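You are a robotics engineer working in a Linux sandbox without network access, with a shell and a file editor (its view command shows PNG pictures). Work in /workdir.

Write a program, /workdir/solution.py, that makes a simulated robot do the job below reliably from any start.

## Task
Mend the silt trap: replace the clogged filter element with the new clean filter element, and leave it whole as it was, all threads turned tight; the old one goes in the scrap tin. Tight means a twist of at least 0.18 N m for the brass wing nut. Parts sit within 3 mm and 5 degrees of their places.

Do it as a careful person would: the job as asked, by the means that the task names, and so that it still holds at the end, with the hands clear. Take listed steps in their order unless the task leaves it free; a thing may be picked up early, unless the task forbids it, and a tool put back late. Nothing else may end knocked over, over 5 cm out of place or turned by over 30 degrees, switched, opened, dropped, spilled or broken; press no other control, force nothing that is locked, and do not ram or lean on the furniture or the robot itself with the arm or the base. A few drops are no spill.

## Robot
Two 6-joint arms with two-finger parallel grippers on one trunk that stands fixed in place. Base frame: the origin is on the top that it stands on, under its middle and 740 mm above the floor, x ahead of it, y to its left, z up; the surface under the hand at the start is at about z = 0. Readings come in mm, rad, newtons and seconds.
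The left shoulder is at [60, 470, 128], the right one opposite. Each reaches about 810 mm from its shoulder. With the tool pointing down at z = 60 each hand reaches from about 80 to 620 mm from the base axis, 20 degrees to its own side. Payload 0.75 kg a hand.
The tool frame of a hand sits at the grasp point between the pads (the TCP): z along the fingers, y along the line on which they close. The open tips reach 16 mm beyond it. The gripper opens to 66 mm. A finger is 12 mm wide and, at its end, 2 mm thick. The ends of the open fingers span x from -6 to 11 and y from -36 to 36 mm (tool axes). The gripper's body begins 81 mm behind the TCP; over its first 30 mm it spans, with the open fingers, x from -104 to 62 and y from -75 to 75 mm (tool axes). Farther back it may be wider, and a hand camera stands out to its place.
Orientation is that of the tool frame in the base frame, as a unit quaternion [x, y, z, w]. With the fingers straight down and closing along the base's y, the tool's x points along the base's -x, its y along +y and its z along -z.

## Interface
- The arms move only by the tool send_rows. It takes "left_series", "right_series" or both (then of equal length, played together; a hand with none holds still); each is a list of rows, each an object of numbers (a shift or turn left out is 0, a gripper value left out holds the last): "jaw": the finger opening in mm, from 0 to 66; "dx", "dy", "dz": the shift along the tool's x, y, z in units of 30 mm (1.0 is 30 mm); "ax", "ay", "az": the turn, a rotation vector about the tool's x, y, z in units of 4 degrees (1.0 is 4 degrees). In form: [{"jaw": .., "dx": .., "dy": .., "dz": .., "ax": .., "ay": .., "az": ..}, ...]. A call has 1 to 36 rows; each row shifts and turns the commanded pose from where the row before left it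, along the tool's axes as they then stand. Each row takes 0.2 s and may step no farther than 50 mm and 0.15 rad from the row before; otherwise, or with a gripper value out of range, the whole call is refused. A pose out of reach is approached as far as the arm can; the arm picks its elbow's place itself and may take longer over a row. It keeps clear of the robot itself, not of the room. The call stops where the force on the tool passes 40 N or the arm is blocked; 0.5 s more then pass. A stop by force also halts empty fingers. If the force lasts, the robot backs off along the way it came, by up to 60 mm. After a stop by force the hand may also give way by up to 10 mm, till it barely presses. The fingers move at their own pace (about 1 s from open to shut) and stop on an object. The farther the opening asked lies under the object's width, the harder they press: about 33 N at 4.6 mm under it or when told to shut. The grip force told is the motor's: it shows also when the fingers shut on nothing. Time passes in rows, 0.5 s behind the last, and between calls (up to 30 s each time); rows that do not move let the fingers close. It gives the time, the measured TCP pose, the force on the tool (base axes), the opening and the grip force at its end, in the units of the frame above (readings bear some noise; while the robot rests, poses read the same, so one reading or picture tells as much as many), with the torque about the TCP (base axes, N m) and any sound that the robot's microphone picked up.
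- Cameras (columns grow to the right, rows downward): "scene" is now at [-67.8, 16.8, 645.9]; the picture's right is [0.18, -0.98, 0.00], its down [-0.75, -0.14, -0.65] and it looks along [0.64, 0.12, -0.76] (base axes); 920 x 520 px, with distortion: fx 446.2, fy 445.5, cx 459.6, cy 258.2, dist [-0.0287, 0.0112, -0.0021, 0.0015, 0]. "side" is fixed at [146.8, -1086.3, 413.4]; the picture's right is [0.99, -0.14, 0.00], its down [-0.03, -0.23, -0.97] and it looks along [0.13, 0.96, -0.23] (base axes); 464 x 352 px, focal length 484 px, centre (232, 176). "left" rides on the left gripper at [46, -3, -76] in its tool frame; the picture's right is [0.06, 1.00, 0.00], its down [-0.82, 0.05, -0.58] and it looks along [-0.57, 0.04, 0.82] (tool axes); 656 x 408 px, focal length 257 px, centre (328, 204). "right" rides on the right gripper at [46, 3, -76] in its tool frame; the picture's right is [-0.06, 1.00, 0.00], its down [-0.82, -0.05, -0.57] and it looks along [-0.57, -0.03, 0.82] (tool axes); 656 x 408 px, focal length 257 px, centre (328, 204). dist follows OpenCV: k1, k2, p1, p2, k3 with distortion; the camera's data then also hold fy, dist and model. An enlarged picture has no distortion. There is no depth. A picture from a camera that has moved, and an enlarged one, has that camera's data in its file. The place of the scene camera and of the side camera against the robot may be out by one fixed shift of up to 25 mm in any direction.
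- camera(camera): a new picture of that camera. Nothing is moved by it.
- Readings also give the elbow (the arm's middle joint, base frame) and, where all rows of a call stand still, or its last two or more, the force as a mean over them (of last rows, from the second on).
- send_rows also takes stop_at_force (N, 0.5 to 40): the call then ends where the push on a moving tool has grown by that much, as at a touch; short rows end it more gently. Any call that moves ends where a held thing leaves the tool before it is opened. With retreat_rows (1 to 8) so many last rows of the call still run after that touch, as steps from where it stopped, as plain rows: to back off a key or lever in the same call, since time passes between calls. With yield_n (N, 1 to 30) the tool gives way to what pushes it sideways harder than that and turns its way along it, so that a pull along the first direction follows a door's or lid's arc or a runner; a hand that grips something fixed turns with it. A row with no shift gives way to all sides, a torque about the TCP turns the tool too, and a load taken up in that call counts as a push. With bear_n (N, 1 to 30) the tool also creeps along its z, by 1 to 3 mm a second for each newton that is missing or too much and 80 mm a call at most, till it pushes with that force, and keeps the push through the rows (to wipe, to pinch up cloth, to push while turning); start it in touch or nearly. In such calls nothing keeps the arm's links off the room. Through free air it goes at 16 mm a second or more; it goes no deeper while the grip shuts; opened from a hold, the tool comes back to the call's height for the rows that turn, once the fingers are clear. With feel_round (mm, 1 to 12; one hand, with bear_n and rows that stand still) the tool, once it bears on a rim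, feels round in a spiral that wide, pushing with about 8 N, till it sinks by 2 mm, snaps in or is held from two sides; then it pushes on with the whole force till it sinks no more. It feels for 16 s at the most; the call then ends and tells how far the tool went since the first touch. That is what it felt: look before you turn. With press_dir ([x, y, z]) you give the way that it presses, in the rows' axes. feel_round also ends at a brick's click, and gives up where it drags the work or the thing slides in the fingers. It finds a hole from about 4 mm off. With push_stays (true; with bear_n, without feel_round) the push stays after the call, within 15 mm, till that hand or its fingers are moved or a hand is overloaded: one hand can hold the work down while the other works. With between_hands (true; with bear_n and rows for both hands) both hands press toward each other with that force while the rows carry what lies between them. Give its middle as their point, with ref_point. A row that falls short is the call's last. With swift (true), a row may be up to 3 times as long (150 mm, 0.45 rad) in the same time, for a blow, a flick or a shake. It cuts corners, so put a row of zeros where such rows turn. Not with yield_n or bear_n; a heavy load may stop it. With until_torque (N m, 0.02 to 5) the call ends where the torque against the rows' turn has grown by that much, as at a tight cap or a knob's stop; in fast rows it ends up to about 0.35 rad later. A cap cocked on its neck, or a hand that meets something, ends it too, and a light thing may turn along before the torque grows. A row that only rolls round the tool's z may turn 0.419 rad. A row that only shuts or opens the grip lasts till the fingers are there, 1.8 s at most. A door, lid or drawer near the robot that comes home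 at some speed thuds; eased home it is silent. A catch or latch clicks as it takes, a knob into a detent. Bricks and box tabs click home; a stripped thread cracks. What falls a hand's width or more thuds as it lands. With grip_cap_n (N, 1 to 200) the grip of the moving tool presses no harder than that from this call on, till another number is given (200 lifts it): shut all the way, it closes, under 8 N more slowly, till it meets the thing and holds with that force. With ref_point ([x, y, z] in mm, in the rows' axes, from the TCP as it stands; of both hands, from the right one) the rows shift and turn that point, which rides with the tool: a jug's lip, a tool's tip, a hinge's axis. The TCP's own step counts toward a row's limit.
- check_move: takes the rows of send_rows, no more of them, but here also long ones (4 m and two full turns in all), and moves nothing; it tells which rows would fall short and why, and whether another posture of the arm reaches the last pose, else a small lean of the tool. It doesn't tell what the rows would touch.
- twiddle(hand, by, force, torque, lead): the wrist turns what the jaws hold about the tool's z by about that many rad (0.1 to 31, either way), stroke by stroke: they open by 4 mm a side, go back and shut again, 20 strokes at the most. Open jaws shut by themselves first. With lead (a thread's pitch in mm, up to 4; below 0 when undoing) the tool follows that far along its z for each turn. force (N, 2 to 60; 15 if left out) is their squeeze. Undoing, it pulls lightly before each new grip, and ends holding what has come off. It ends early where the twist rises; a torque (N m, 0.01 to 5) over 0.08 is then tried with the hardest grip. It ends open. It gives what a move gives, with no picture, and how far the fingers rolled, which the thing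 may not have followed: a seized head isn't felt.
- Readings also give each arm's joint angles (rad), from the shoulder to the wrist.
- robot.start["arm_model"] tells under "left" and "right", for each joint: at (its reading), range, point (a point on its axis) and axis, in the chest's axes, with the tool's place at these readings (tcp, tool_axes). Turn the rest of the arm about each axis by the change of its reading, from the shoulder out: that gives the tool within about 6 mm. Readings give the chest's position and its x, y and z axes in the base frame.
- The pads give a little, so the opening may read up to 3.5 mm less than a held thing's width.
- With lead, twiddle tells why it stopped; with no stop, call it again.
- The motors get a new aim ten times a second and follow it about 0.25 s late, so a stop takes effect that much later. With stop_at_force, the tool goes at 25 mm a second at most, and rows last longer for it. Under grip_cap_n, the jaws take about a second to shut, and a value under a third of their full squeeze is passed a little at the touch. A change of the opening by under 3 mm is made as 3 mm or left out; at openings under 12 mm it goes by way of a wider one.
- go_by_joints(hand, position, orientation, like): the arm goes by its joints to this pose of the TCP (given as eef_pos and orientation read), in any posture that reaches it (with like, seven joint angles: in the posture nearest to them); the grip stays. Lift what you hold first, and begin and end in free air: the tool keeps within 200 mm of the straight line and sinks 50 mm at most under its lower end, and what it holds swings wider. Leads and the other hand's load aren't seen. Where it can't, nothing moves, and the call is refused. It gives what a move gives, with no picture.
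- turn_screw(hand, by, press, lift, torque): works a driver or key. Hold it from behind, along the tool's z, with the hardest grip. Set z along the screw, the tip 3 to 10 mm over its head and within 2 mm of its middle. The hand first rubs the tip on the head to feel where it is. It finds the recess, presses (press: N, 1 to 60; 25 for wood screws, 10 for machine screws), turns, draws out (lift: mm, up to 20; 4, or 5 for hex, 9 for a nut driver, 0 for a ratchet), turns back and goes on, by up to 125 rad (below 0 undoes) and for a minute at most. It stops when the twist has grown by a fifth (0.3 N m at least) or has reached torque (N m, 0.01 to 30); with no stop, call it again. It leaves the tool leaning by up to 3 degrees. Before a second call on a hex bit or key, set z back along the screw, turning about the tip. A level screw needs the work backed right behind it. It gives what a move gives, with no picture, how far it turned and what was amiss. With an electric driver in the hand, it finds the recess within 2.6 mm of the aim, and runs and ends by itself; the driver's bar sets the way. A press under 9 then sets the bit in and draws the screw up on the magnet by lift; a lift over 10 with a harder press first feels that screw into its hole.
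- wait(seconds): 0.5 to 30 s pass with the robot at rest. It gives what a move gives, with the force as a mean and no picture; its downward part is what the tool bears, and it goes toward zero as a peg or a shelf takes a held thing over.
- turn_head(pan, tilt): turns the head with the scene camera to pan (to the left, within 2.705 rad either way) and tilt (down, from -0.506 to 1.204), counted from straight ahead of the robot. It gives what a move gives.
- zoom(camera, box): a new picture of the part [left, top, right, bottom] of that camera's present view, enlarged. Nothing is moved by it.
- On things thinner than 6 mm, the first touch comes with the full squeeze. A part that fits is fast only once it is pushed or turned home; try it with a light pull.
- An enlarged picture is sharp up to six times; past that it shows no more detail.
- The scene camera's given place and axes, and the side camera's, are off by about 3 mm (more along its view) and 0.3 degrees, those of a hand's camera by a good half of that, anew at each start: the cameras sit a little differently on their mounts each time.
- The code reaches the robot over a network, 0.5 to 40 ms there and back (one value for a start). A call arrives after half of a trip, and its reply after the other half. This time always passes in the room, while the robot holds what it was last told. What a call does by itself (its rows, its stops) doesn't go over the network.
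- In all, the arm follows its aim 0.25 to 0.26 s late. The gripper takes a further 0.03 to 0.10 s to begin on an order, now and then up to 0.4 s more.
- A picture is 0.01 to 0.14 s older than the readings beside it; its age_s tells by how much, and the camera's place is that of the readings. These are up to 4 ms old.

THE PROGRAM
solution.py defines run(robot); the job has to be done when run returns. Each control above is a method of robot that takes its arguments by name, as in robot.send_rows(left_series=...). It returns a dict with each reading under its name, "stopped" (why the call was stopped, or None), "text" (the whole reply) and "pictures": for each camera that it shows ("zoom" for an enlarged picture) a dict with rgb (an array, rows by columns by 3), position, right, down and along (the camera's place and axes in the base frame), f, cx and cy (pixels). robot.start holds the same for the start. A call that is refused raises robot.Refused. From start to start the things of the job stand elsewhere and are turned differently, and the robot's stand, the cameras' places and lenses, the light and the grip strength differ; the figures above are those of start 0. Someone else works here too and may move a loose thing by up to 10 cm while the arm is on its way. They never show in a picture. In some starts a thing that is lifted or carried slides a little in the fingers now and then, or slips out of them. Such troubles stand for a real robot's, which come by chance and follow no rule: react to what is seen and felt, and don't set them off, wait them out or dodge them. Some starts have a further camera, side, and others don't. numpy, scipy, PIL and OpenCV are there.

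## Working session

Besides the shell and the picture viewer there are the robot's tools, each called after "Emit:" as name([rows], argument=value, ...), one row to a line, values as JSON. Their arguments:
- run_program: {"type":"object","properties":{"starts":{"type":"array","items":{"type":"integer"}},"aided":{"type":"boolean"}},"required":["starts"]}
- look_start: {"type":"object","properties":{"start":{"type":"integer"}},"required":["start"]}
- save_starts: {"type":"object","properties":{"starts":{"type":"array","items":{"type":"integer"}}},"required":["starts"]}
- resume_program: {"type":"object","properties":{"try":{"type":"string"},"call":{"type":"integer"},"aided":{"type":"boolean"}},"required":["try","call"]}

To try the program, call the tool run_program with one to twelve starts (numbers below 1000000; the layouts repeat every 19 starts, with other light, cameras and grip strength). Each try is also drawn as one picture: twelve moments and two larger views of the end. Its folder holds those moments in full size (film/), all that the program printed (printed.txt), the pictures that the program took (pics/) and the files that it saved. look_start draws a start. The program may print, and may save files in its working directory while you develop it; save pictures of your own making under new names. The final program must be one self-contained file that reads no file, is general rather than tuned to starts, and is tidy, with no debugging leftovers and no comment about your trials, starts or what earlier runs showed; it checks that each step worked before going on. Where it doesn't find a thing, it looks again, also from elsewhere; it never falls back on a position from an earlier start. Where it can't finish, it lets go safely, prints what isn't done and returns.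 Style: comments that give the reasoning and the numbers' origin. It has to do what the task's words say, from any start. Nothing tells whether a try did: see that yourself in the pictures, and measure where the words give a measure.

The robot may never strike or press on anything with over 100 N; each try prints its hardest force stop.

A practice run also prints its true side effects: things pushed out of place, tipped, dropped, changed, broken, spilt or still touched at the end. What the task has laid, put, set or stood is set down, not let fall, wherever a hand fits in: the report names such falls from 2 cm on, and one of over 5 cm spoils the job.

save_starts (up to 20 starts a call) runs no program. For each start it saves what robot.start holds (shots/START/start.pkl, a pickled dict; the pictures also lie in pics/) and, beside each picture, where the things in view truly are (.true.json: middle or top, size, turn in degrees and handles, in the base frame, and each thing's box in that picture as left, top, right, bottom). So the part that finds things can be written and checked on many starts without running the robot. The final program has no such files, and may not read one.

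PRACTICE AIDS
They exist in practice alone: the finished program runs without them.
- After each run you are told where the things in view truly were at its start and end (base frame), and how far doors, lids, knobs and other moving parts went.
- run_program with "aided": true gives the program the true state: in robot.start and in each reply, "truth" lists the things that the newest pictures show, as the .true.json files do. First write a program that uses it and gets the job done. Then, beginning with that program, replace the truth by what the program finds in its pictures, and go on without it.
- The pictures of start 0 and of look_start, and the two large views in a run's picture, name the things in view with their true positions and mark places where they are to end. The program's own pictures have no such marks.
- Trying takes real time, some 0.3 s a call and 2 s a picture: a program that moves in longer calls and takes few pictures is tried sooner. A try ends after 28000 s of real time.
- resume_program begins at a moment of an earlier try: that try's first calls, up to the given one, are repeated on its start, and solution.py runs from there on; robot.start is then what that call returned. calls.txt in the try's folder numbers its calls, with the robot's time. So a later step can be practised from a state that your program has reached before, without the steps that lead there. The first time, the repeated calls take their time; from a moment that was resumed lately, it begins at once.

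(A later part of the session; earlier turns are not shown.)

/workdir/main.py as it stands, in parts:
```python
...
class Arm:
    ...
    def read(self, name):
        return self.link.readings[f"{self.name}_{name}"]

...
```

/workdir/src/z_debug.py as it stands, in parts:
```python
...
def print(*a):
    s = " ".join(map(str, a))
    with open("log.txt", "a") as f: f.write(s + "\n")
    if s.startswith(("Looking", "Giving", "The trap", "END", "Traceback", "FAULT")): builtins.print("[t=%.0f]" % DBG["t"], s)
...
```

Emit:
run_program(starts=[110,111,112,113,114,115,116,117], aided=true)

```text
start 110: the program ran to its end; ended at 1100 s after 635 calls; force stops 0; side effects: none; picture: runs/034_start110/film.png
truly, at the start (base frame, mm): clean filter element middle [146.0, 208.0, 22.0], turned 86.0 degrees; silt trap bowl middle [285.0, 30.0, 90.0], turned -90.0 degrees; brass wing nut middle [285.0, 30.0, 141.0], turned -90.0 degrees; scrap tin top [320.0, -160.0, 13.0], turned -90.0 degrees; scrap tin middle [320.0, -160.0, 24.0], turned -90.0 degrees; silt trap head middle [285.0, 30.0, 80.0], turned -90.0 degrees; silt trap board middle [340.0, 50.0, 5.0], turned -90.0 degrees; silt trap leaflet middle [685.0, 44.0, 133.0], turned -89.0 degrees; jar of marmalade middle [610.0, -450.0, 170.0], turned 170.0 degrees
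truly, at the end (base frame, mm): clean filter element middle [286.0, 31.0, 78.0], turned -56.0 degrees; silt trap bowl middle [286.0, 31.0, 90.0], turned -90.0 degrees; brass wing nut middle [285.0, 30.0, 141.0], turned 1.0 degrees; clogged filter element middle [323.0, -160.0, 42.0], turned -30.0 degrees; scrap tin top [320.0, -160.0, 13.0], turned -90.0 degrees; jar of marmalade middle [610.0, -450.0, 170.0], turned 170.0 degrees; scrap tin middle [320.0, -160.0, 24.0], turned -90.0 degrees; uncapped honey frame middle [600.0, -695.0, 220.0], turned 0.0 degrees; jar of rosella jam middle [710.0, -450.0, 170.0], turned 170.0 degrees
[t=545] Looking again: the clogged element is not where it was.
[t=567] FAULT found clogged element [ 41. -86.  29.] [0. 0. 1.] [([46.0, -85.0, 29.0], 0)]
[t=1100] The trap is mended.
[t=1100] END t=1100 calls 635 fits 114

start 111: the program ran to its end; ended at 1159 s after 701 calls; force stops 0; side effects: none; picture: runs/034_start111/film.png
truly, at the start (base frame, mm): clean filter element middle [258.0, 128.0, 38.0], turned 102.0 degrees; silt trap bowl middle [285.0, -70.0, 90.0], turned -90.0 degrees; brass wing nut middle [285.0, -70.0, 141.0], turned -90.0 degrees; scrap tin top [320.0, -260.0, 13.0], turned -90.0 degrees; scrap tin middle [320.0, -260.0, 24.0], turned -90.0 degrees; silt trap head middle [285.0, -70.0, 80.0], turned -90.0 degrees; silt trap board middle [340.0, -50.0, 5.0], turned -90.0 degrees; jar of marmalade middle [610.0, -550.0, 170.0], turned 170.0 degrees; silt trap leaflet middle [677.0, -22.0, 133.0], turned -97.0 degrees
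truly, at the end (base frame, mm): clean filter element middle [285.0, -70.0, 78.0], turned 45.0 degrees; silt trap bowl middle [284.0, -69.0, 90.0], turned -90.0 degrees; brass wing nut middle [285.0, -70.0, 141.0], turned 4.0 degrees; clogged filter element middle [324.0, -262.0, 42.0], turned -90.0 degrees; scrap tin top [320.0, -260.0, 13.0], turned -90.0 degrees; scrap tin middle [320.0, -260.0, 24.0], turned -90.0 degrees; jar of marmalade middle [610.0, -550.0, 170.0], turned 170.0 degrees; jar of rosella jam middle [710.0, -550.0, 170.0], turned 170.0 degrees; silt trap head middle [285.0, -70.0, 80.0], turned -90.0 degrees
[t=119] FAULT drop clean element [257. 121.  66.]
[t=121] Looking again: injected slip.
[t=141] FAULT found clean element [257. 121.  38.] [0. 0. 1.] [([254.0, 123.0, 38.0], 0)]
[t=392] FAULT drop wing nut [289. -71. 187.]
[t=394] Looking again: injected slip.
[t=411] FAULT found wing nut [289. -72. 145.] [0. 0. 1.] [([285.0, -70.0, 147.0], 0)]
[t=1159] The trap is mended.
[t=1159] END t=1159 calls 701 fits 123

start 112: the program ran to its end; ended at 1313 s after 578 calls; force stops 0; side effects: none; picture: runs/034_start112/film.png
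truly, at the start (base frame, mm): clean filter element middle [291.0, 363.0, 38.0], turned 33.0 degrees; silt trap bowl middle [285.0, 30.0, 90.0], turned -90.0 degrees; brass wing nut middle [285.0, 30.0, 141.0], turned -90.0 degrees; scrap tin top [320.0, -160.0, 13.0], turned -90.0 degrees; silt trap head middle [285.0, 30.0, 80.0], turned -90.0 degrees; scrap tin middle [320.0, -160.0, 24.0], turned -90.0 degrees; silt trap board middle [340.0, 50.0, 5.0], turned -90.0 degrees; silt trap leaflet middle [679.0, 72.0, 133.0], turned -83.0 degrees
truly, at the end (base frame, mm): clean filter element middle [285.0, 29.0, 78.0], turned 32.0 degrees; silt trap bowl middle [285.0, 29.0, 90.0], turned -96.0 degrees; brass wing nut middle [168.0, 67.0, 10.0], turned -59.0 degrees; clogged filter element middle [325.0, -160.0, 42.0], turned -95.0 degrees; scrap tin top [320.0, -160.0, 13.0], turned -90.0 degrees; scrap tin middle [320.0, -160.0, 24.0], turned -90.0 degrees; jar of marmalade middle [610.0, -450.0, 170.0], turned 170.0 degrees; silt trap head middle [285.0, 30.0, 80.0], turned -90.0 degrees; jar of rosella jam middle [710.0, -450.0, 170.0], turned 170.0 degrees; silt trap board middle [340.0, 50.0, 5.0], turned -90.0 degrees
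[t=313] FAULT drop wing nut [291.  30. 170.]
[t=316] Looking again: injected slip.
[t=333] FAULT found wing nut [292.  30. 146.] [0. 0. 1.] [([285.0, 30.0, 147.0], 0)]
[t=871] FAULT drop wing nut [150. 112. 137.]
[t=874] Looking again: injected slip.
[t=1217] FAULT found wing nut [150. 113. 147.] [0. 0. 1.] [([168.0, 67.0, 10.0], 180)]
[t=1313] Giving up: the wing nut is not to be found. Not done: fit the wing nut; tighten the wing nut.
[t=1313] END t=1313 calls 578 fits 134

start 113: the program ran to its end; ended at 1156 s after 685 calls; force stops 0; side effects: none; picture: runs/034_start113/film.png
truly, at the start (base frame, mm): clean filter element middle [254.0, 185.0, 38.0], turned -10.0 degrees; silt trap bowl middle [285.0, -70.0, 90.0], turned -90.0 degrees; brass wing nut middle [285.0, -70.0, 141.0], turned -90.0 degrees; scrap tin top [320.0, -260.0, 13.0], turned -90.0 degrees; scrap tin middle [320.0, -260.0, 24.0], turned -90.0 degrees; silt trap head middle [285.0, -70.0, 80.0], turned -90.0 degrees; silt trap board middle [340.0, -50.0, 5.0], turned -90.0 degrees; silt trap leaflet middle [688.0, -34.0, 133.0], turned -93.0 degrees
truly, at the end (base frame, mm): clean filter element middle [285.0, -70.0, 78.0], turned -71.0 degrees; silt trap bowl middle [285.0, -69.0, 90.0], turned -90.0 degrees; brass wing nut middle [285.0, -70.0, 141.0], turned -117.0 degrees; clogged filter element middle [322.0, -259.0, 42.0], turned -94.0 degrees; scrap tin top [320.0, -260.0, 13.0], turned -90.0 degrees; scrap tin middle [320.0, -260.0, 24.0], turned -90.0 degrees; jar of marmalade middle [610.0, -550.0, 170.0], turned 170.0 degrees; silt trap head middle [285.0, -70.0, 80.0], turned -90.0 degrees; jar of rosella jam middle [710.0, -550.0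, 170.0], turned 170.0 degrees
[t=360] FAULT drop wing nut [ 199. -129.  194.]
[t=363] Looking again: injected slip.
[t=380] FAULT found wing nut [ 198. -128.   19.] [0. 0. 1.] [([195.0, -129.0, 19.0], 0)]
[t=515] FAULT drop clogged element [290. -72.  80.]
[t=518] Looking again: injected slip.
[t=539] FAULT found clogged element [289. -69.  76.] [0. 0. 1.] [([285.0, -69.0, 78.0], 0)]
[t=826] Looking again: the right arm has no clear way.
[t=1156] The trap is mended.
[t=1156] END t=1156 calls 685 fits 123

start 114: the program ran to its end; ended at 735 s after 235 calls; force stops 0; side effects: none; picture: runs/034_start114/film.png
truly, at the start (base frame, mm): clean filter element middle [197.0, 343.0, 38.0], turned -175.0 degrees; silt trap bowl middle [285.0, 30.0, 90.0], turned -90.0 degrees; brass wing nut middle [285.0, 30.0, 141.0], turned -90.0 degrees; scrap tin top [320.0, -160.0, 13.0], turned -90.0 degrees; silt trap head middle [285.0, 30.0, 80.0], turned -90.0 degrees; scrap tin middle [320.0, -160.0, 24.0], turned -90.0 degrees; silt trap board middle [340.0, 50.0, 5.0], turned -90.0 degrees; silt trap leaflet middle [680.0, 80.0, 133.0], turned -85.0 degrees
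truly, at the end (base frame, mm): clean filter element middle [197.0, 343.0, 38.0], turned -175.0 degrees; silt trap bowl middle [285.0, 30.0, 90.0], turned -90.0 degrees; brass wing nut middle [263.0, 42.0, 138.0], turned 94.0 degrees; scrap tin top [320.0, -160.0, 13.0], turned -90.0 degrees; scrap tin middle [320.0, -160.0, 24.0], turned -90.0 degrees; jar of marmalade middle [610.0, -450.0, 170.0], turned 170.0 degrees; silt trap head middle [285.0, 30.0, 80.0], turned -90.0 degrees; jar of rosella jam middle [710.0, -450.0, 170.0], turned 170.0 degrees; silt trap board middle [340.0, 50.0, 5.0], turned -90.0 degrees
[t=308] FAULT drop wing nut [265.  42. 195.]
[t=311] Looking again: injected slip.
[t=620] FAULT found wing nut [265.  42. 206.] [0. 0. 1.] [([263.0, 42.0, 138.0], 0)]
[t=735] Giving up: the wing nut is not to be found. Not done: take off the bowl; take off the pressure disc; put the clogged element in the tin; fit the clean element; fit the pressure disc; fit the bowl; fit the wing nut; tighten the wing nut.
[t=735] END t=735 calls 235 fits 72

start 115: the program ran to its end; ended at 899 s after 552 calls; force stops 0; side effects: none; picture: runs/034_start115/film.png
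truly, at the start (base frame, mm): clean filter element middle [250.0, 259.0, 38.0], turned 78.0 degrees; silt trap bowl middle [285.0, 30.0, 90.0], turned -90.0 degrees; brass wing nut middle [285.0, 30.0, 141.0], turned -90.0 degrees; scrap tin top [320.0, -160.0, 13.0], turned -90.0 degrees; silt trap head middle [285.0, 30.0, 80.0], turned -90.0 degrees; scrap tin middle [320.0, -160.0, 24.0], turned -90.0 degrees; silt trap board middle [340.0, 50.0, 5.0], turned -90.0 degrees; silt trap leaflet middle [686.0, 95.0, 133.0], turned -92.0 degrees
truly, at the end (base frame, mm): clean filter element middle [286.0, 30.0, 78.0], turned 78.0 degrees; silt trap bowl middle [285.0, 29.0, 90.0], turned -123.0 degrees; brass wing nut middle [210.0, -12.0, 17.0], turned 113.0 degrees; clogged filter element middle [324.0, -160.0, 42.0], turned -90.0 degrees; scrap tin top [320.0, -160.0, 13.0], turned -90.0 degrees; jar of marmalade middle [610.0, -450.0, 170.0], turned 170.0 degrees; scrap tin middle [320.0, -160.0, 24.0], turned -90.0 degrees; uncapped honey frame middle [600.0, -695.0, 220.0], turned 0.0 degrees; jar of rosella jam middle [710.0, -450.0, 170.0], turned 170.0 degrees
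[t=325] FAULT drop wing nut [201.  75. 193.]
[t=328] Looking again: injected slip.
[t=346] FAULT found wing nut [210. -15.  17.] [-0.9 -0.4  0. ] [([210.0, -12.0, 17.0], 90)]
[t=406] FAULT drop bowl [284.  30. 145.]
[t=409] Looking again: injected slip.
[t=430] FAULT found bowl [283.  27.  93.] [0. 0. 1.] [([285.0, 31.0, 90.0], 0)]
[t=832] Looking again: the wing nut can't be gripped where it is.
[t=851] Looking again: the wing nut can't be gripped where it is.
[t=862] Looking again: the wing nut can't be gripped where it is.
[t=873] Looking again: the wing nut can't be gripped where it is.
[t=884] Looking again: the wing nut can't be gripped where it is.
[t=899] Giving up: the wing nut can't be gripped where it is. Not done: fit the wing nut; tighten the wing nut.
[t=899] END t=899 calls 552 fits 112

start 116: the program ran to its end; ended at 1012 s after 594 calls; force stops 0; side effects: none; picture: runs/034_start116/film.png
truly, at the start (base frame, mm): clean filter element middle [221.0, 195.0, 38.0], turned -140.0 degrees; silt trap bowl middle [285.0, -70.0, 90.0], turned -90.0 degrees; brass wing nut middle [285.0, -70.0, 141.0], turned -90.0 degrees; scrap tin top [320.0, -260.0, 13.0], turned -90.0 degrees; scrap tin middle [320.0, -260.0, 24.0], turned -90.0 degrees; silt trap head middle [285.0, -70.0, 80.0], turned -90.0 degrees; silt trap board middle [340.0, -50.0, 5.0], turned -90.0 degrees; silt trap leaflet middle [687.0, -23.0, 133.0], turned -94.0 degrees
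truly, at the end (base frame, mm): clean filter element middle [285.0, -70.0, 78.0], turned -136.0 degrees; silt trap bowl middle [286.0, -70.0, 90.0], turned -95.0 degrees; brass wing nut middle [285.0, -70.0, 141.0], turned -118.0 degrees; clogged filter element middle [321.0, -259.0, 42.0], turned -90.0 degrees; scrap tin top [320.0, -260.0, 13.0], turned -90.0 degrees; scrap tin middle [320.0, -260.0, 24.0], turned -90.0 degrees; jar of marmalade middle [610.0, -550.0, 170.0], turned 170.0 degrees; jar of rosella jam middle [710.0, -550.0, 170.0], turned 170.0 degrees; silt trap head middle [285.0, -70.0, 80.0], turned -90.0 degrees
[t=99] Looking again: the clean element is not where it was.
[t=118] FAULT found clean element [268. 226.  38.] [0. 0. 1.] [([269.0, 229.0, 38.0], 0)]
[t=1012] The trap is mended.
[t=1012] END t=1012 calls 594 fits 107

start 117: the program ran to its end; ended at 1255 s after 722 calls; force stops 0; side effects: none; picture: runs/034_start117/film.png
truly, at the start (base frame, mm): clean filter element middle [132.0, 67.0, 22.0], turned 80.0 degrees; silt trap bowl middle [285.0, 30.0, 90.0], turned -90.0 degrees; brass wing nut middle [285.0, 30.0, 141.0], turned -90.0 degrees; scrap tin top [320.0, -160.0, 13.0], turned -90.0 degrees; scrap tin middle [320.0, -160.0, 24.0], turned -90.0 degrees; silt trap head middle [285.0, 30.0, 80.0], turned -90.0 degrees; silt trap board middle [340.0, 50.0, 5.0], turned -90.0 degrees; jar of marmalade middle [610.0, -450.0, 170.0], turned 170.0 degrees; silt trap leaflet middle [702.0, 62.0, 133.0], turned -91.0 degrees
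truly, at the end (base frame, mm): clean filter element middle [286.0, 29.0, 78.0], turned -172.0 degrees; silt trap bowl middle [286.0, 30.0, 90.0], turned -90.0 degrees; brass wing nut middle [285.0, 30.0, 141.0], turned -120.0 degrees; clogged filter element middle [323.0, -159.0, 42.0], turned -90.0 degrees; scrap tin top [320.0, -160.0, 13.0], turned -90.0 degrees; jar of marmalade middle [610.0, -450.0, 170.0], turned 170.0 degrees; scrap tin middle [320.0, -160.0, 24.0], turned -90.0 degrees; uncapped honey frame middle [600.0, -695.0, 220.0], turned 0.0 degrees; jar of rosella jam middle [710.0, -450.0, 170.0], turned 170.0 degrees
[t=125] FAULT drop clean element [116. -36.  46.]
[t=128] Looking again: injected slip.
[t=150] FAULT found clean element [150.  -6.  22.] [0.6 0.8 0. ] [([148.0, -4.0, 22.0], 90)]
[t=498] FAULT drop wing nut [168.  87. 193.]
[t=501] Looking again: injected slip.
[t=518] FAULT found wing nut [169.  87.  10.] [0. 0. 1.] [([167.0, 89.0, 10.0], 0)]
[t=696] Looking again: the clogged element is not where it was.
[t=718] FAULT found clogged element [  64. -121.   29.] [0. 0. 1.] [([63.0, -119.0, 29.0], 0)]
[t=1255] The trap is mended.
[t=1255] END t=1255 calls 722 fits 132
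```

```bash
cd /workdir && grep -v jointmiss runs/034_start113/log.txt | grep -B9 -A3 "has no clear way" | cut -c1-190;  grep -v jointmiss runs/034_start113/log.txt | grep "set_down\|pick" | cut -c1-100; python3 - <<'E'
import re, glob, numpy as np
for f in sorted(glob.glob('/workdir/runs/034_*/log.txt')):
    t = open(f).read()
    mm = np.linalg.norm([[float(v) for v in x.split()] for x in re.findall(r'trims \d miss \[([^\]]*)\]', t)], axis=1)
    print(f[14:], np.percentile(mm, [50, 90, 99, 100]).round(1), re.findall(r'Tz (\S+)', t)[-4:])
E
```

```text
      go r [134. -73.  51.] trims 0 miss [-0.6  0.3  1.6] [ 0.   0.  -0.1] F [0.8, 0.0, -0.7] w 42.8
  fit 092 [487 t=812] right wing nut f785 0.85 mid [140.4 -68.1  41.9] up [0.004, -0.003, 1.0] yaw 30.0 moved [0.6 0.4 0.2] 1.3s | err [ 4.4 -1.1 -1.1] tyaw 119.0 ttilt 2
      go r [134. -73.  31.] trims 1 miss [-0.4  1.6  1.6] [0.3 0.1 0.1] F [-1.3, 4.7, -1.1] w 42.8
      go r [134. -73.  19.] trims 2 miss [0.  0.3 1.4] [ 0.2 -0.1  0. ] F [2.2, -0.5, 0.0] w 42.8
[492 t=820] let_go right
      go r [106. -89.  64.] trims 0 miss [ 0.5 -1.4 -3.1] [-0.5 -0.1 -0.3] F [2.3, -1.6, -3.8] w 65.8
  fit 093 [495 t=824] right wing nut f1234 0.90 mid [140.4 -69.2   8.7] up [0.018, 0.013, 1.0] yaw 29.9 moved [ 0.4  0.5 -0.8] 1.0s | err [ 4.4 -1.2 -1.3] tyaw 120.0 ttilt 0
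[495 t=824] pick right wing nut [-3.  0. 20.]/180
[496 t=826] cross right [138. -71.  73.]/-150 1
Looking again: the right arm has no clear way.
[496 t=826] free_hands
      go l [280. 446. 255.] trims 0 miss [-0.1 -0.2 -0. ] [ 0.   0.  -0.1] F [3.9, 0.6, 0.1] w 66.0
      go r [106. -90. 102.] trims 0 miss [-0.  -0.6 -1.4] [-0.2 -0.  -0.1] F [0.0, 0.9, -2.6] w 65.8
[37 t=88] pick left clean element [ 3.  0. 46.]/1
[55 t=116] set_down left [140. -70.   0.]/-1
[179 t=330] pick right wing nut [ 3.  0. 20.]/-0
[193 t=355] set_down right [ 140. -170.    0.]/-0
[218 t=399] pick right bowl [ 3.  0. 64.]/0
[232 t=425] set_down right [ 120. -180.    0.]/-0
[245 t=445] pick right pressure disc [ 3.  0. 19.]/0
[261 t=470] set_down right [ 140. -280.    0.]/-0
[274 t=492] pick right clogged element [ 3.  0. 46.]/0
[313 t=540] pick right clogged element [ 3.  0. 46.]/0
[331 t=573] set_down right [ 323. -261.   13.]/-0
[343 t=590] pick right clean element [ 1.  2. 46.]/61
[385 t=652] pick right pressure disc [ 2. -1. 19.]/-30
[417 t=705] pick right bowl [ 3.  0. 64.]/0
[466 t=776] pick right wing nut [-7.  0. 21.]/-0
[483 t=806] set_down right [140. -70.   0.]/30
[495 t=824] pick right wing nut [-3.  0. 20.]/180
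[512 t=846] pick right wing nut [-3.  0. 20.]/180
034_start110/log.txt [1.6 3.9 6.6 8.5] ['0.31', '0.36', '0.40', '0.45']
034_start111/log.txt [1.6 3.7 5.1 6. ] ['0.32', '0.28', '0.32', '0.38']
034_start112/log.txt [1.3 3.1 5.7 6.3] ['0.04', '-0.01', '0.00', '0.02']
034_start113/log.txt [1.6 3.6 4.9 6.2] ['0.31', '0.30', '0.33', '0.41']
034_start114/log.txt [1.9 3.  4.4 4.5] ['-0.08', '-0.06', '-0.02', '-0.01']
034_start115/log.txt [1.8 3.8 6.4 8.1] ['-0.03', '-0.01', '-0.03', '0.01']
034_start116/log.txt [1.7 3.4 6.2 7.7] ['0.23', '0.30', '0.38', '0.40']
034_start117/log.txt [1.6 3.2 4.5 5.6] ['0.28', '0.31', '0.37', '0.43']
```

```bash
cd /workdir && cat build.sh && wc -l src/*.py && cat src/a_geo.py src/b_things.py
```

```text
#!/bin/bash
# build.sh [debug]
cd /workdir/src; cat a_geo.py b_things.py c_vis.py d_arm.py e_job.py > /workdir/main.py
if [ "$1" = debug ]; then cat /workdir/main.py z_debug.py > /workdir/solution.py; else cp /workdir/main.py /workdir/solution.py; fi
cd /workdir; python3 -c "import solution"
   86 src/a_geo.py
  172 src/b_things.py
  196 src/c_vis.py
  230 src/d_arm.py
  717 src/e_job.py
   78 src/z_debug.py
 1479 total
"""Mend the silt trap: put the clean filter element in place of the clogged one.

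The trap is a stack on an upright rod: element, pressure disc, bowl, wing nut. The program
  1. finds the trap, its board, the tin and the clean element with the head camera,
  2. calibrates each arm by looking at the trap from several sides,
  3. undoes the nut, sets nut, bowl and disc aside and puts the old element in the tin,
  4. stacks the clean element, disc, bowl and nut on the rod and turns the nut tight.
Things are measured by fitting their edges to a picture, anew before and after every grip.
Lengths are in mm and angles in rad; a pose is a 4 x 4 matrix in the base frame.
"""
import contextlib
import functools
import itertools

import cv2
import numpy as np
from scipy.optimize import least_squares
from scipy.spatial.transform import Rotation


class Trouble(Exception):
    """A step has not worked. Whoever catches this looks again, or gives up."""


# ---------------------------------------------------------------------------- geometry

inv = np.linalg.inv
rad = np.radians
DOWN = np.diag([-1.0, 1.0, -1.0, 1.0])  # fingers straight down, hand camera looking along +x


def shift(x=0.0, y=0.0, z=0.0):
    pose = np.eye(4)
    pose[:3, 3] = x, y, z
    return pose


def turn(x=0.0, y=0.0, z=0.0):
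    pose = np.eye(4)
    pose[:3, :3] = cv2.Rodrigues(np.array([x, y, z], float))[0]
    return pose


def twist(values):
    return shift(*values[:3]) @ turn(*values[3:])


def rotvec(pose):
    return Rotation.from_matrix(pose[:3, :3]).as_rotvec()


def difference(goal, pose):
    """The shift and the turn, in base axes, that take a pose to the goal."""
    return np.r_[goal[:3, 3] - pose[:3, 3], rotvec(goal @ inv(pose))]


def apply(pose, points):
    return np.asarray(points, float) @ pose[:3, :3].T + pose[:3, 3]


def unit(vectors):
    return vectors / np.maximum(np.linalg.norm(vectors, axis=-1, keepdims=True), 1e-9)


def wrap(angle, period=2 * np.pi):
    return (angle + period / 2) % period - period / 2


def heading(pose):
    """The turn about the upright, told by the y axis, which is level in every pose used here."""
    return np.arctan2(-pose[0, 1], pose[1, 1])


def is_upright(pose):
    return pose[2, 2] > 0.7


def apart(a, b):
    """The level distance between the origins of two poses."""
    return np.hypot(*(a - b)[:2, 3])


def grid(*axes):
    return np.array(list(itertools.product(*axes)), float)


# ---------------------------------------------------------------------------- the things
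# An edge is a row of points, each with the edge's direction there. All sizes were measured on
# the things themselves, in enlarged pictures taken from several sides.

BOARD_TOP, TIN_FLOOR, PLATE_TOP, ROD_TOP = 9.0, 13.0, 17.0, 151.0
LYING = turn(y=np.pi / 2)  # a round part on its side, its top toward +x


def segment(a, b, count):
    a, b = np.array(a, float), np.array(b, float)
    along = 0.04 + 0.92 * (np.arange(count)[:, None] + 0.5) / count  # corners are rounded
    return np.c_[a + (b - a) * along, np.tile(unit(b - a), (count, 1))]


def ring(radius, z, count, x=0.0, y=0.0):
    angle = (np.arange(count) + 0.5) * 2 * np.pi / count
    cos, sin = np.cos(angle), np.sin(angle)
    return np.c_[x + radius * cos, y + radius * sin, np.full(count, z), -sin, cos, 0 * angle]


def rectangle(x0, x1, y0, y1, z, spacing):
    corners = np.array([(x0, y0, z), (x0, y1, z), (x1, y1, z), (x1, y0, z), (x0, y0, z)])
    return np.vstack([segment(a, b, int(np.linalg.norm(b - a) / spacing) + 1)
                      for a, b in zip(corners, corners[1:])])


def in_cylinder(points, radius, z0, z1):
    x, y, z = np.moveaxis(points, -1, 0)
    return (x * x + y * y < radius ** 2) & (z > z0) & (z < z1)


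def in_head(points):
    """The trap's cup, its two pipes and its rod."""
    x, y, z = np.moveaxis(points, -1, 0)
    pipes = (abs(x) < 14) & (abs(y) < 86) & (z > 19) & (z < 46)
    return pipes | in_cylinder(points, 35, 17, 57) | in_cylinder(points, 3, 57, ROD_TOP)


def in_nut(points):
    x, y, z = np.moveaxis(points, -1, 0)
    y = abs(y)
    wings = ((abs(x) < 2) & (y < 20.6) & (z > np.maximum(2.3, 2.5 + 1.33 * (y - 16)))
             & (z < np.minimum(19.2, 11 + 1.23 * (y - 7.5))))
    return wings | in_cylinder(points, 7.7, 0.5, 11)


def in_tin(points):
    side = np.maximum(abs(points[..., 0]), abs(points[..., 1]))
    return (side > 57.3) & (side < 59.3) & (points[..., 2] < 28.5)


def nut_edges():
    wing = [(8.3, 1.8), (15.9, 2.5), (22, 10.15), (21.1, 19.7), (14.15, 19.7), (8, 12.1)]
    edges = [ring(8.1, 11.2, 32), ring(8.45, 0.9, 32), ring(3.37, 11.1, 16)]
    for side in (-1, 1):
        edges += [segment((x, side * y0, z0), (x, side * y1, z1), 5)
                  for x in (-2.16, 2.16) for (y0, z0), (y1, z1) in zip(wing, wing[1:])]
        edges += [segment((-2.16, side * y, z), (2.16, side * y, z), 3) for y, z in wing[1:5]]
    return edges


def tin_edges():
    """The straight stretches of the rim, outside and inside, and of the foot."""
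    return [segment(*apply(turn(z=yaw), [(x, -52, z), (x, 52, z)]), 24)
            for yaw in np.arange(4) * np.pi / 2 for x, z in ((59.8, 29.5), (57.1, 29.5), (59.8, 1))]


def head_edges():
    """The base plate, its label and its four bolts."""
    return [rectangle(-55.1, 55.1, -85.2, 85.2, 13.2, 5), rectangle(-52.1, -39.9, -35.1, 35.1, 17.4, 4),
            *(ring(5.55, 18.5, 12, x, y) for x, y in grid((-42, 42), (-72, 72)))]


class Thing:
    """A thing's shape in its own frame (z up from its foot), and where it was last seen.

    solid tells which points lie in it; it is a little smaller than the thing, so that it hides
    the far edges only. wall is (radius, from z, to z) of a round wall, whose outline depends on
    where it is seen from. tint tells from Lab values which pixels may be its own. rounding is
    how far from its true place an edge may show, as the light falls on it.
    """

    def __init__(self, name, radius, height, edges, solid=None, wall=None, tint=None, rounding=0.35):
        self.name, self.radius, self.height, self.rounding = name, radius, height, rounding
        self.lines, self.wall, self.tint = np.vstack(edges), wall, tint
        self.solid = solid or (lambda points: np.zeros(points.shape[:-1], bool))
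        self.half_width = self.lines[:, 0].max()  # along x: the height of its axis when it lies
        self.pose = None

    def edges(self, eye):
        if self.wall is None:
            return self.lines
        radius, z0, z1 = self.wall
        towards = np.arctan2(eye[1], eye[0])
        aside = np.arccos(min(1.0, radius / np.hypot(*eye[:2])))
        sides = radius * np.array([(np.cos(a), np.sin(a)) for a in (towards - aside, towards + aside)])
        return np.vstack([self.lines, *(segment((x, y, z0), (x, y, z1), int((z1 - z0) / 3.5)) for x, y in sides)])

    def middle(self, pose):
        return apply(pose, (0, 0, self.height / 2))

    def rest(self, pose):
        """Note that the thing is at rest there. It counts as level, whatever small lean it has."""
        level = turn(z=heading(pose)) if is_upright(pose) else turn(z=np.arctan2(pose[1, 2], pose[0, 2])) @ LYING
        self.pose = shift(*self.middle(pose)) @ level @ shift(z=-self.height / 2)


class Part(Thing):
    """A part of the stack. seat is the height of its foot in the trap; hold is how far over its
    foot the fingertips take it, and width is what the gripper reads then. gates are the heights
    of its foot at which, on the way down, a hole meets the rod or the spigot."""

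    def __init__(self, *shape, seat, hold, width, gates=(ROD_TOP,), **more):
        super().__init__(*shape, **more)
        self.seat, self.hold, self.width, self.gates = seat, hold, width, gates


def element(name, tint):
    caps = [ring(21.5, z, count) for z, count in ((0.4, 60), (4, 36), (54, 36), (57.6, 60))]
    edges = caps + [ring(8.3, z, 24) for z in (0.8, 57.2)]
    return Part(name, 21.5, 58, edges, lambda p: in_cylinder(p, 20.7, 0.9, 57.1), wall=(21.5, 2, 56),
                tint=tint, seat=49, hold=30, width=42.1, gates=(ROD_TOP, 62))


def blue(light, a, b):
    return b < -12


def make_things():
    closed = [*head_edges(), ring(28.9, 127, 72)]
    mouth = [ring(29.2, 0.1, 60), ring(26.3, 0, 60)]
    return dict(
        board=Thing("board", 0, 0, [rectangle(-150, 150, -380, 380, BOARD_TOP, 12)]),
        head=Thing("trap", 35, ROD_TOP, head_edges(), in_head),
        closed=Thing("trap", 35, 180, closed, lambda p: in_head(p) | in_cylinder(p, 28.2, 57, 126.5)
                     | in_nut(p - (0, 0, 131)), wall=(29.3, 62, 120), tint=blue),
        tin=Thing("scrap tin", 60, 30, tin_edges(), in_tin, rounding=1.0,
                  tint=lambda light, a, b: (a > 25) & (b < 1.1 * a)),
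        clean=element("clean element", lambda light, a, b: (light > 30) & (a > -4) & (np.hypot(a, b) < 22)),
        old=element("clogged element", lambda light, a, b: (light < 55) & (a > 1) & (b > 4) & (b < 30)),
        disc=Part("pressure disc", 17.4, 12.5, [ring(17.4, 0, 60), ring(17.4, 12.5, 60), ring(3.35, 10.8, 24)],
                  lambda p: in_cylinder(p, 16.9, 0.5, 12.2) & ~in_cylinder(p, 4.5, 9, 14), wall=(17.7, 1, 12),
                  tint=lambda light, a, b: (a > 25) & (b > 25), seat=107, hold=3, width=35.1),
        bowl=Part("bowl", 29.2, 82, [*mouth, ring(28.9, 78, 60), ring(9.8, 81.7, 30), ring(3.95, 82.2, 24)],
                  lambda p: in_cylinder(p, 28.2, 0.5, 77.5) | in_cylinder(p, 9, 70, 81), wall=(29.15, 2, 76),
                  tint=blue, seat=49, hold=48, width=57.2, gates=(ROD_TOP, 120, 73)),
        nut=Part("wing nut", 22, 20, nut_edges(), in_nut, seat=131, hold=4, width=42.7,
                 tint=lambda light, a, b: (b > 18) & (a > -2) & (a < 0.45 * b)))


# The fingertips in the tool frame: their middle lies a little off the wrist's axis.
TIPS = np.array([2.7, 0.0, 15.6])
OPEN = 66.0


def fingers(opening):
    """The two fingers in the tool frame: the edges of their last 14 mm, and their bulk."""
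    edges = []
    for side in (-1, 1):
        near, far = (TIPS + (x, side * opening / 2, 0) for x in (5, -5))
        outer = near + (0, side * 1.6, 0)
        edges += [segment(near, far, 10), segment(near, outer, 3),
                  segment(outer, outer + (2.5, side * 7.4, -14), 16), segment(far, far + (-2.4, 0, -14), 12)]

    def bulk(points):
        back, out = TIPS[2] - points[..., 2], abs(points[..., 1]) - opening / 2
        return ((back > -1) & (back < 90) & (abs(points[..., 0] - TIPS[0]) < 6 + 0.22 * back)
                & (out > -0.3) & (out < 3 + 0.55 * back))

    return Thing("fingers", 0, 0, edges), bulk
```

```bash
cd /workdir && cat src/c_vis.py
```

```text
# ---------------------------------------------------------------------------- seeing

SPREAD = 4  # px: how far an edge may lie from a trial pose and still count for it
SIGHT_LINE = np.r_[np.arange(1, 20.0), np.arange(20, 260, 2.5)]  # mm toward the camera


def camera_pose(picture):
    pose = shift(*picture["position"])
    pose[:3, :3] = Rotation.from_matrix(np.c_[picture["right"], picture["down"], picture["along"]]).as_matrix()
    return pose


def zoom_box(picture, pose, points):
    """The box of a camera's view that holds the points; all of the view if there are none."""
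    size = np.array(picture["rgb"].shape[1::-1], float)
    if points is None:
        return [0, 0, *size]
    local = apply(inv(pose), points)
    pixels = (picture["cx"], picture["cy"]) + picture["f"] * local[:, :2] / np.maximum(local[:, 2:], 10)
    low, high = np.clip(pixels.min(0), 0, size), np.clip(pixels.max(0), 0, size)
    half = size * np.clip(0.54 * max((high - low) / size), 1 / 12, 1 / 2)  # sharp up to six times
    middle = np.clip((low + high) / 2, half, size - half)
    return [*(middle - half), *(middle + half)]


class View:
    """An enlarged (so undistorted) picture, the camera's pose and what may hide things in it.

    For a hand camera, tool is the pose of its hand as the picture was taken.
    """

    def __init__(self, picture, pose, screens=(), tool=None):
        self.pose, self.screens, self.tool = pose, list(screens), tool
        self.f, self.centre = picture["f"], np.array([picture["cx"], picture["cy"]])
        self.size = np.array(picture["rgb"].shape[1::-1])
        self.colour = cv2.cvtColor(np.float32(picture["rgb"]) / 255, cv2.COLOR_RGB2Lab)
        # Lightness counts less than hue, since shadows have edges too.
        self.lab = cv2.GaussianBlur(self.colour * np.float32([0.7, 1, 1]), (0, 0), 0.8)

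    def project(self, local):
        return self.centre + self.f * local[..., :2] / np.maximum(local[..., 2:], 1)

    def pixels(self, points):
        return self.project(apply(inv(self.pose), points))

    def shows(self, pixels):
        return ((pixels > 2) & (pixels < self.size - 2)).all(-1)

    @staticmethod
    def sample(image, pixels):
        pixels = np.float32(pixels - 0.5)
        return cv2.remap(image, pixels[..., 0], pixels[..., 1], cv2.INTER_LINEAR, borderMode=cv2.BORDER_REPLICATE)

    def gradients(self, blur):
        """The products xx, xy and yy of the colour gradient."""
        smooth = cv2.GaussianBlur(self.lab, (0, 0), blur)
        dx, dy = cv2.Sobel(smooth, -1, 1, 0) / 8, cv2.Sobel(smooth, -1, 0, 1) / 8
        return (dx * dx).sum(2), (dx * dy).sum(2), (dy * dy).sum(2)

    def edge_maps(self):
        """For twelve directions: from 0 to 1, how clear an edge lies across it near each pixel."""
        xx, xy, yy = self.gradients(SPREAD / 3)
        energy = xx + yy + 1e-6
        strength = np.sqrt(energy) / (np.sqrt(energy) + 1.5)
        disc = cv2.getStructuringElement(cv2.MORPH_ELLIPSE, (2 * SPREAD + 1,) * 2)
        maps = []
        for angle in np.arange(12) * np.pi / 12:
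            cos, sin = np.cos(angle), np.sin(angle)
            share = np.clip((cos * cos * xx + 2 * cos * sin * xy + sin * sin * yy) / energy, 0, 1)
            maps.append(cv2.GaussianBlur(cv2.dilate(np.float32(share ** 6 * strength), disc), (0, 0), SPREAD / 2))
        return np.array(maps)

    def outline(self, thing, pose):
        """The thing's edge points that nothing hides: their places and directions."""
        eye = self.pose[:3, 3]
        edges = thing.edges(apply(inv(pose), eye))
        points, directions = apply(pose, edges[:, :3]), edges[:, 3:] @ pose[:3, :3].T
        lines = points[:, None] + unit(eye - points)[:, None] * SIGHT_LINE[:, None]
        free = ~thing.solid(apply(inv(pose), lines)).any(1)
        for owner, solid, place in self.screens:
            if owner is not thing:
                free &= ~solid(apply(inv(place), lines)).any(1)
        return points[free], directions[free]

    def normals(self, points, directions):
        return unit(self.pixels(points + 0.05 * directions) - self.pixels(points))[:, ::-1] * (1, -1)

    def scores(self, points, directions, shifts):
        """How well the outline lies on edges of the picture, for each of the shifts."""
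        normals = self.normals(points, directions)
        which = np.rint(np.arctan2(normals[:, 1], normals[:, 0]) * 12 / np.pi).astype(int) % 12
        local = np.float32(apply(inv(self.pose), points) + (shifts @ self.pose[:3, :3])[:, None])
        pixels = self.project(local).astype(int)
        inside = self.shows(pixels)
        pixels[~inside] = 0
        return np.where(inside, self.edge_maps[which, pixels[..., 1], pixels[..., 0]], 0.2).mean(1)

    def nearest_edges(self, points, directions, window):
        """Across each outline point, the likeliest edge: its pixel, its normal and a weight."""
        pixels, normals = self.pixels(points), self.normals(points, directions)
        steps = np.arange(-window - 1, window + 1.01, 0.5)
        across = pixels[:, None] + steps[:, None] * normals[:, None]
        along = (normals[:, ::-1] * (1, -1))[:, None]
        profile = np.mean([self.sample(self.lab, across + side * along) for side in (-1.5, 0, 1.5)], 0)
        slope = np.linalg.norm(profile[:, 2:] - profile[:, :-2], axis=2)
        before, here, after, steps = slope[:, :-2], slope[:, 1:-1], slope[:, 2:], steps[2:-2]
        merit = (here >= after) * (here > before) * here / (here + 4) * np.exp(-(steps / window) ** 2)
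        best = np.arange(len(points)), merit.argmax(1)
        curve = np.minimum(before[best] - 2 * here[best] + after[best], -1e-6)
        found = self.shows(pixels) & (merit[best] > 0)
        offset = np.where(found, steps[best[1]] + 0.25 * (before[best] - after[best]) / curve, 0)
        return pixels + offset[:, None] * normals, normals, found * np.clip((here[best] - 1) / 3, 0, 1)


def fit(view, thing, guesses, reach, doubt, depth=0.0, frame=None):
    """The thing's pose in a view, and the share of its outline that lies on edges there.

    Each guess is tried within reach across the line of sight and within depth along it; the best
    are refined. doubt is how far a guess may be out, as three shifts and three turns about the
    axes of frame (the base's axes, at the thing's middle, if there is none).
    """
    trials = []
    for guess in guesses:
        points, directions = view.outline(thing, guess)
        if len(points) < 20:
            continue
        sight = apply(guess, thing.lines[:, :3].mean(0)) - view.pose[:3, 3]
        distance = np.linalg.norm(sight)
        step = 0.8 * SPREAD * distance / view.f
        stride = step * distance / max(np.ptp(points, axis=0))
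        across = unit(np.cross(view.pose[:3, 1], sight))
        axes = np.array([across, np.cross(unit(sight), across), unit(sight)])
        lateral, deep = (np.arange(-n, n + 1) for n in (int(reach / step + 0.5), int(depth / stride + 0.5)))
        shifts = np.stack(np.meshgrid(lateral * step, lateral * step, deep * stride), -1).reshape(-1, 3) @ axes
        scores = view.scores(points[::2], directions[::2], shifts)
        trials.append((scores.max(), guess, shifts[scores.argmax()], distance))
    trials.sort(key=lambda trial: -trial[0])
    fits = [refine(view, thing, *trial[1:], np.array(doubt), frame) for trial in trials[:3]]
    return max(fits, key=lambda result: result[1], default=(guesses[0], 0.0))


def refine(view, thing, guess, offset, distance, doubt, frame):
    frame = shift(*thing.middle(guess)) if frame is None else frame
    values = np.r_[offset @ frame[:3, :3], 0, 0, 0]
    per_mm = view.f / distance
    share = 0.0
    for window in (10, 6, 4, 3, 2):
        points, directions = view.outline(thing, frame @ twist(values) @ inv(frame) @ guess)
        if view.shows(view.pixels(points)).sum() < 20:
            return guess, 0.0
        window *= max(1.0, per_mm / 4)
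        hits, normals, weights = view.nearest_edges(points, directions, window)
        local = apply(inv(frame @ twist(values)), points)

        def misses(values):
            return ((view.pixels(apply(frame @ twist(values), local)) - hits) * normals).sum(1)

        def residuals(values):
            # Far-off edges belong to something else and fade out. Errors of the shape are common
            # to neighbouring points, so a single point is trusted to 1 mm only.
            miss = misses(values)
            return np.r_[weights * miss / np.hypot(1, 3 * miss / window) / max(per_mm, 1.0), values / doubt]

        values = least_squares(residuals, values, x_scale=(1, 1, 1, 0.02, 0.02, 0.02), max_nfev=8).x
        on_edge = (abs(misses(values)) < max(0.9, thing.rounding * per_mm)) & (weights > 0.3)
        # About 60 % of a thing's edges face the camera. A scrap of them would fit anywhere.
        share = on_edge.sum() / max(view.shows(hits).sum(), 0.4 * len(thing.lines))
    return frame @ twist(values) @ inv(frame) @ guess, share


def likely_places(view, thing, known, near):
    """Places where something compact of the thing's colour shows, the clear and near ones first."""
    hidden = np.zeros(view.size[::-1], np.uint8)
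    for other in known:
        cv2.fillConvexPoly(hidden, cv2.convexHull(np.int32(view.pixels(apply(other.pose, other.lines[:, :3])))), 1)
    blur = 0.7 * thing.radius * view.f / view.pose[2, 3]
    xx, xy, yy = (cv2.GaussianBlur(product * (1 - hidden), (0, 0), blur) for product in view.gradients(0.5))
    # A straight edge has gradients in one direction only, a compact thing in all.
    compact = np.sqrt(np.maximum(xx + yy - np.hypot(xx - yy, 2 * xy), 0))
    tinted = cv2.GaussianBlur(np.float32(thing.tint(*np.moveaxis(view.colour, -1, 0))) * (1 - hidden), (0, 0), blur)
    # All of the bench that the hands can work on, short of the robot's own feet.
    places = grid(np.arange(-20, 520, 4), np.arange(-520, 521, 4), [BOARD_TOP + thing.height / 2])
    places = places[np.all([np.hypot(*(places[:, :2] - (x, y)).T) > r for x, y, r, _ in ROBOT_POSTS], 0)]
    pixels = view.pixels(places)
    places, pixels = places[view.shows(pixels)], pixels[view.shows(pixels)].astype(int)
    heat = (compact * tinted)[pixels[:, 1], pixels[:, 0]]
    if near is not None:
        heat /= 1 + (np.linalg.norm(places - near, axis=1) / 100) ** 2
    least = 0.05 * heat.max(initial=0)
    while heat.max(initial=0) > least:
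        place = places[heat.argmax()]
        yield place[:2]
        heat[np.linalg.norm(places - place, axis=1) < 30 + thing.radius] = 0
```

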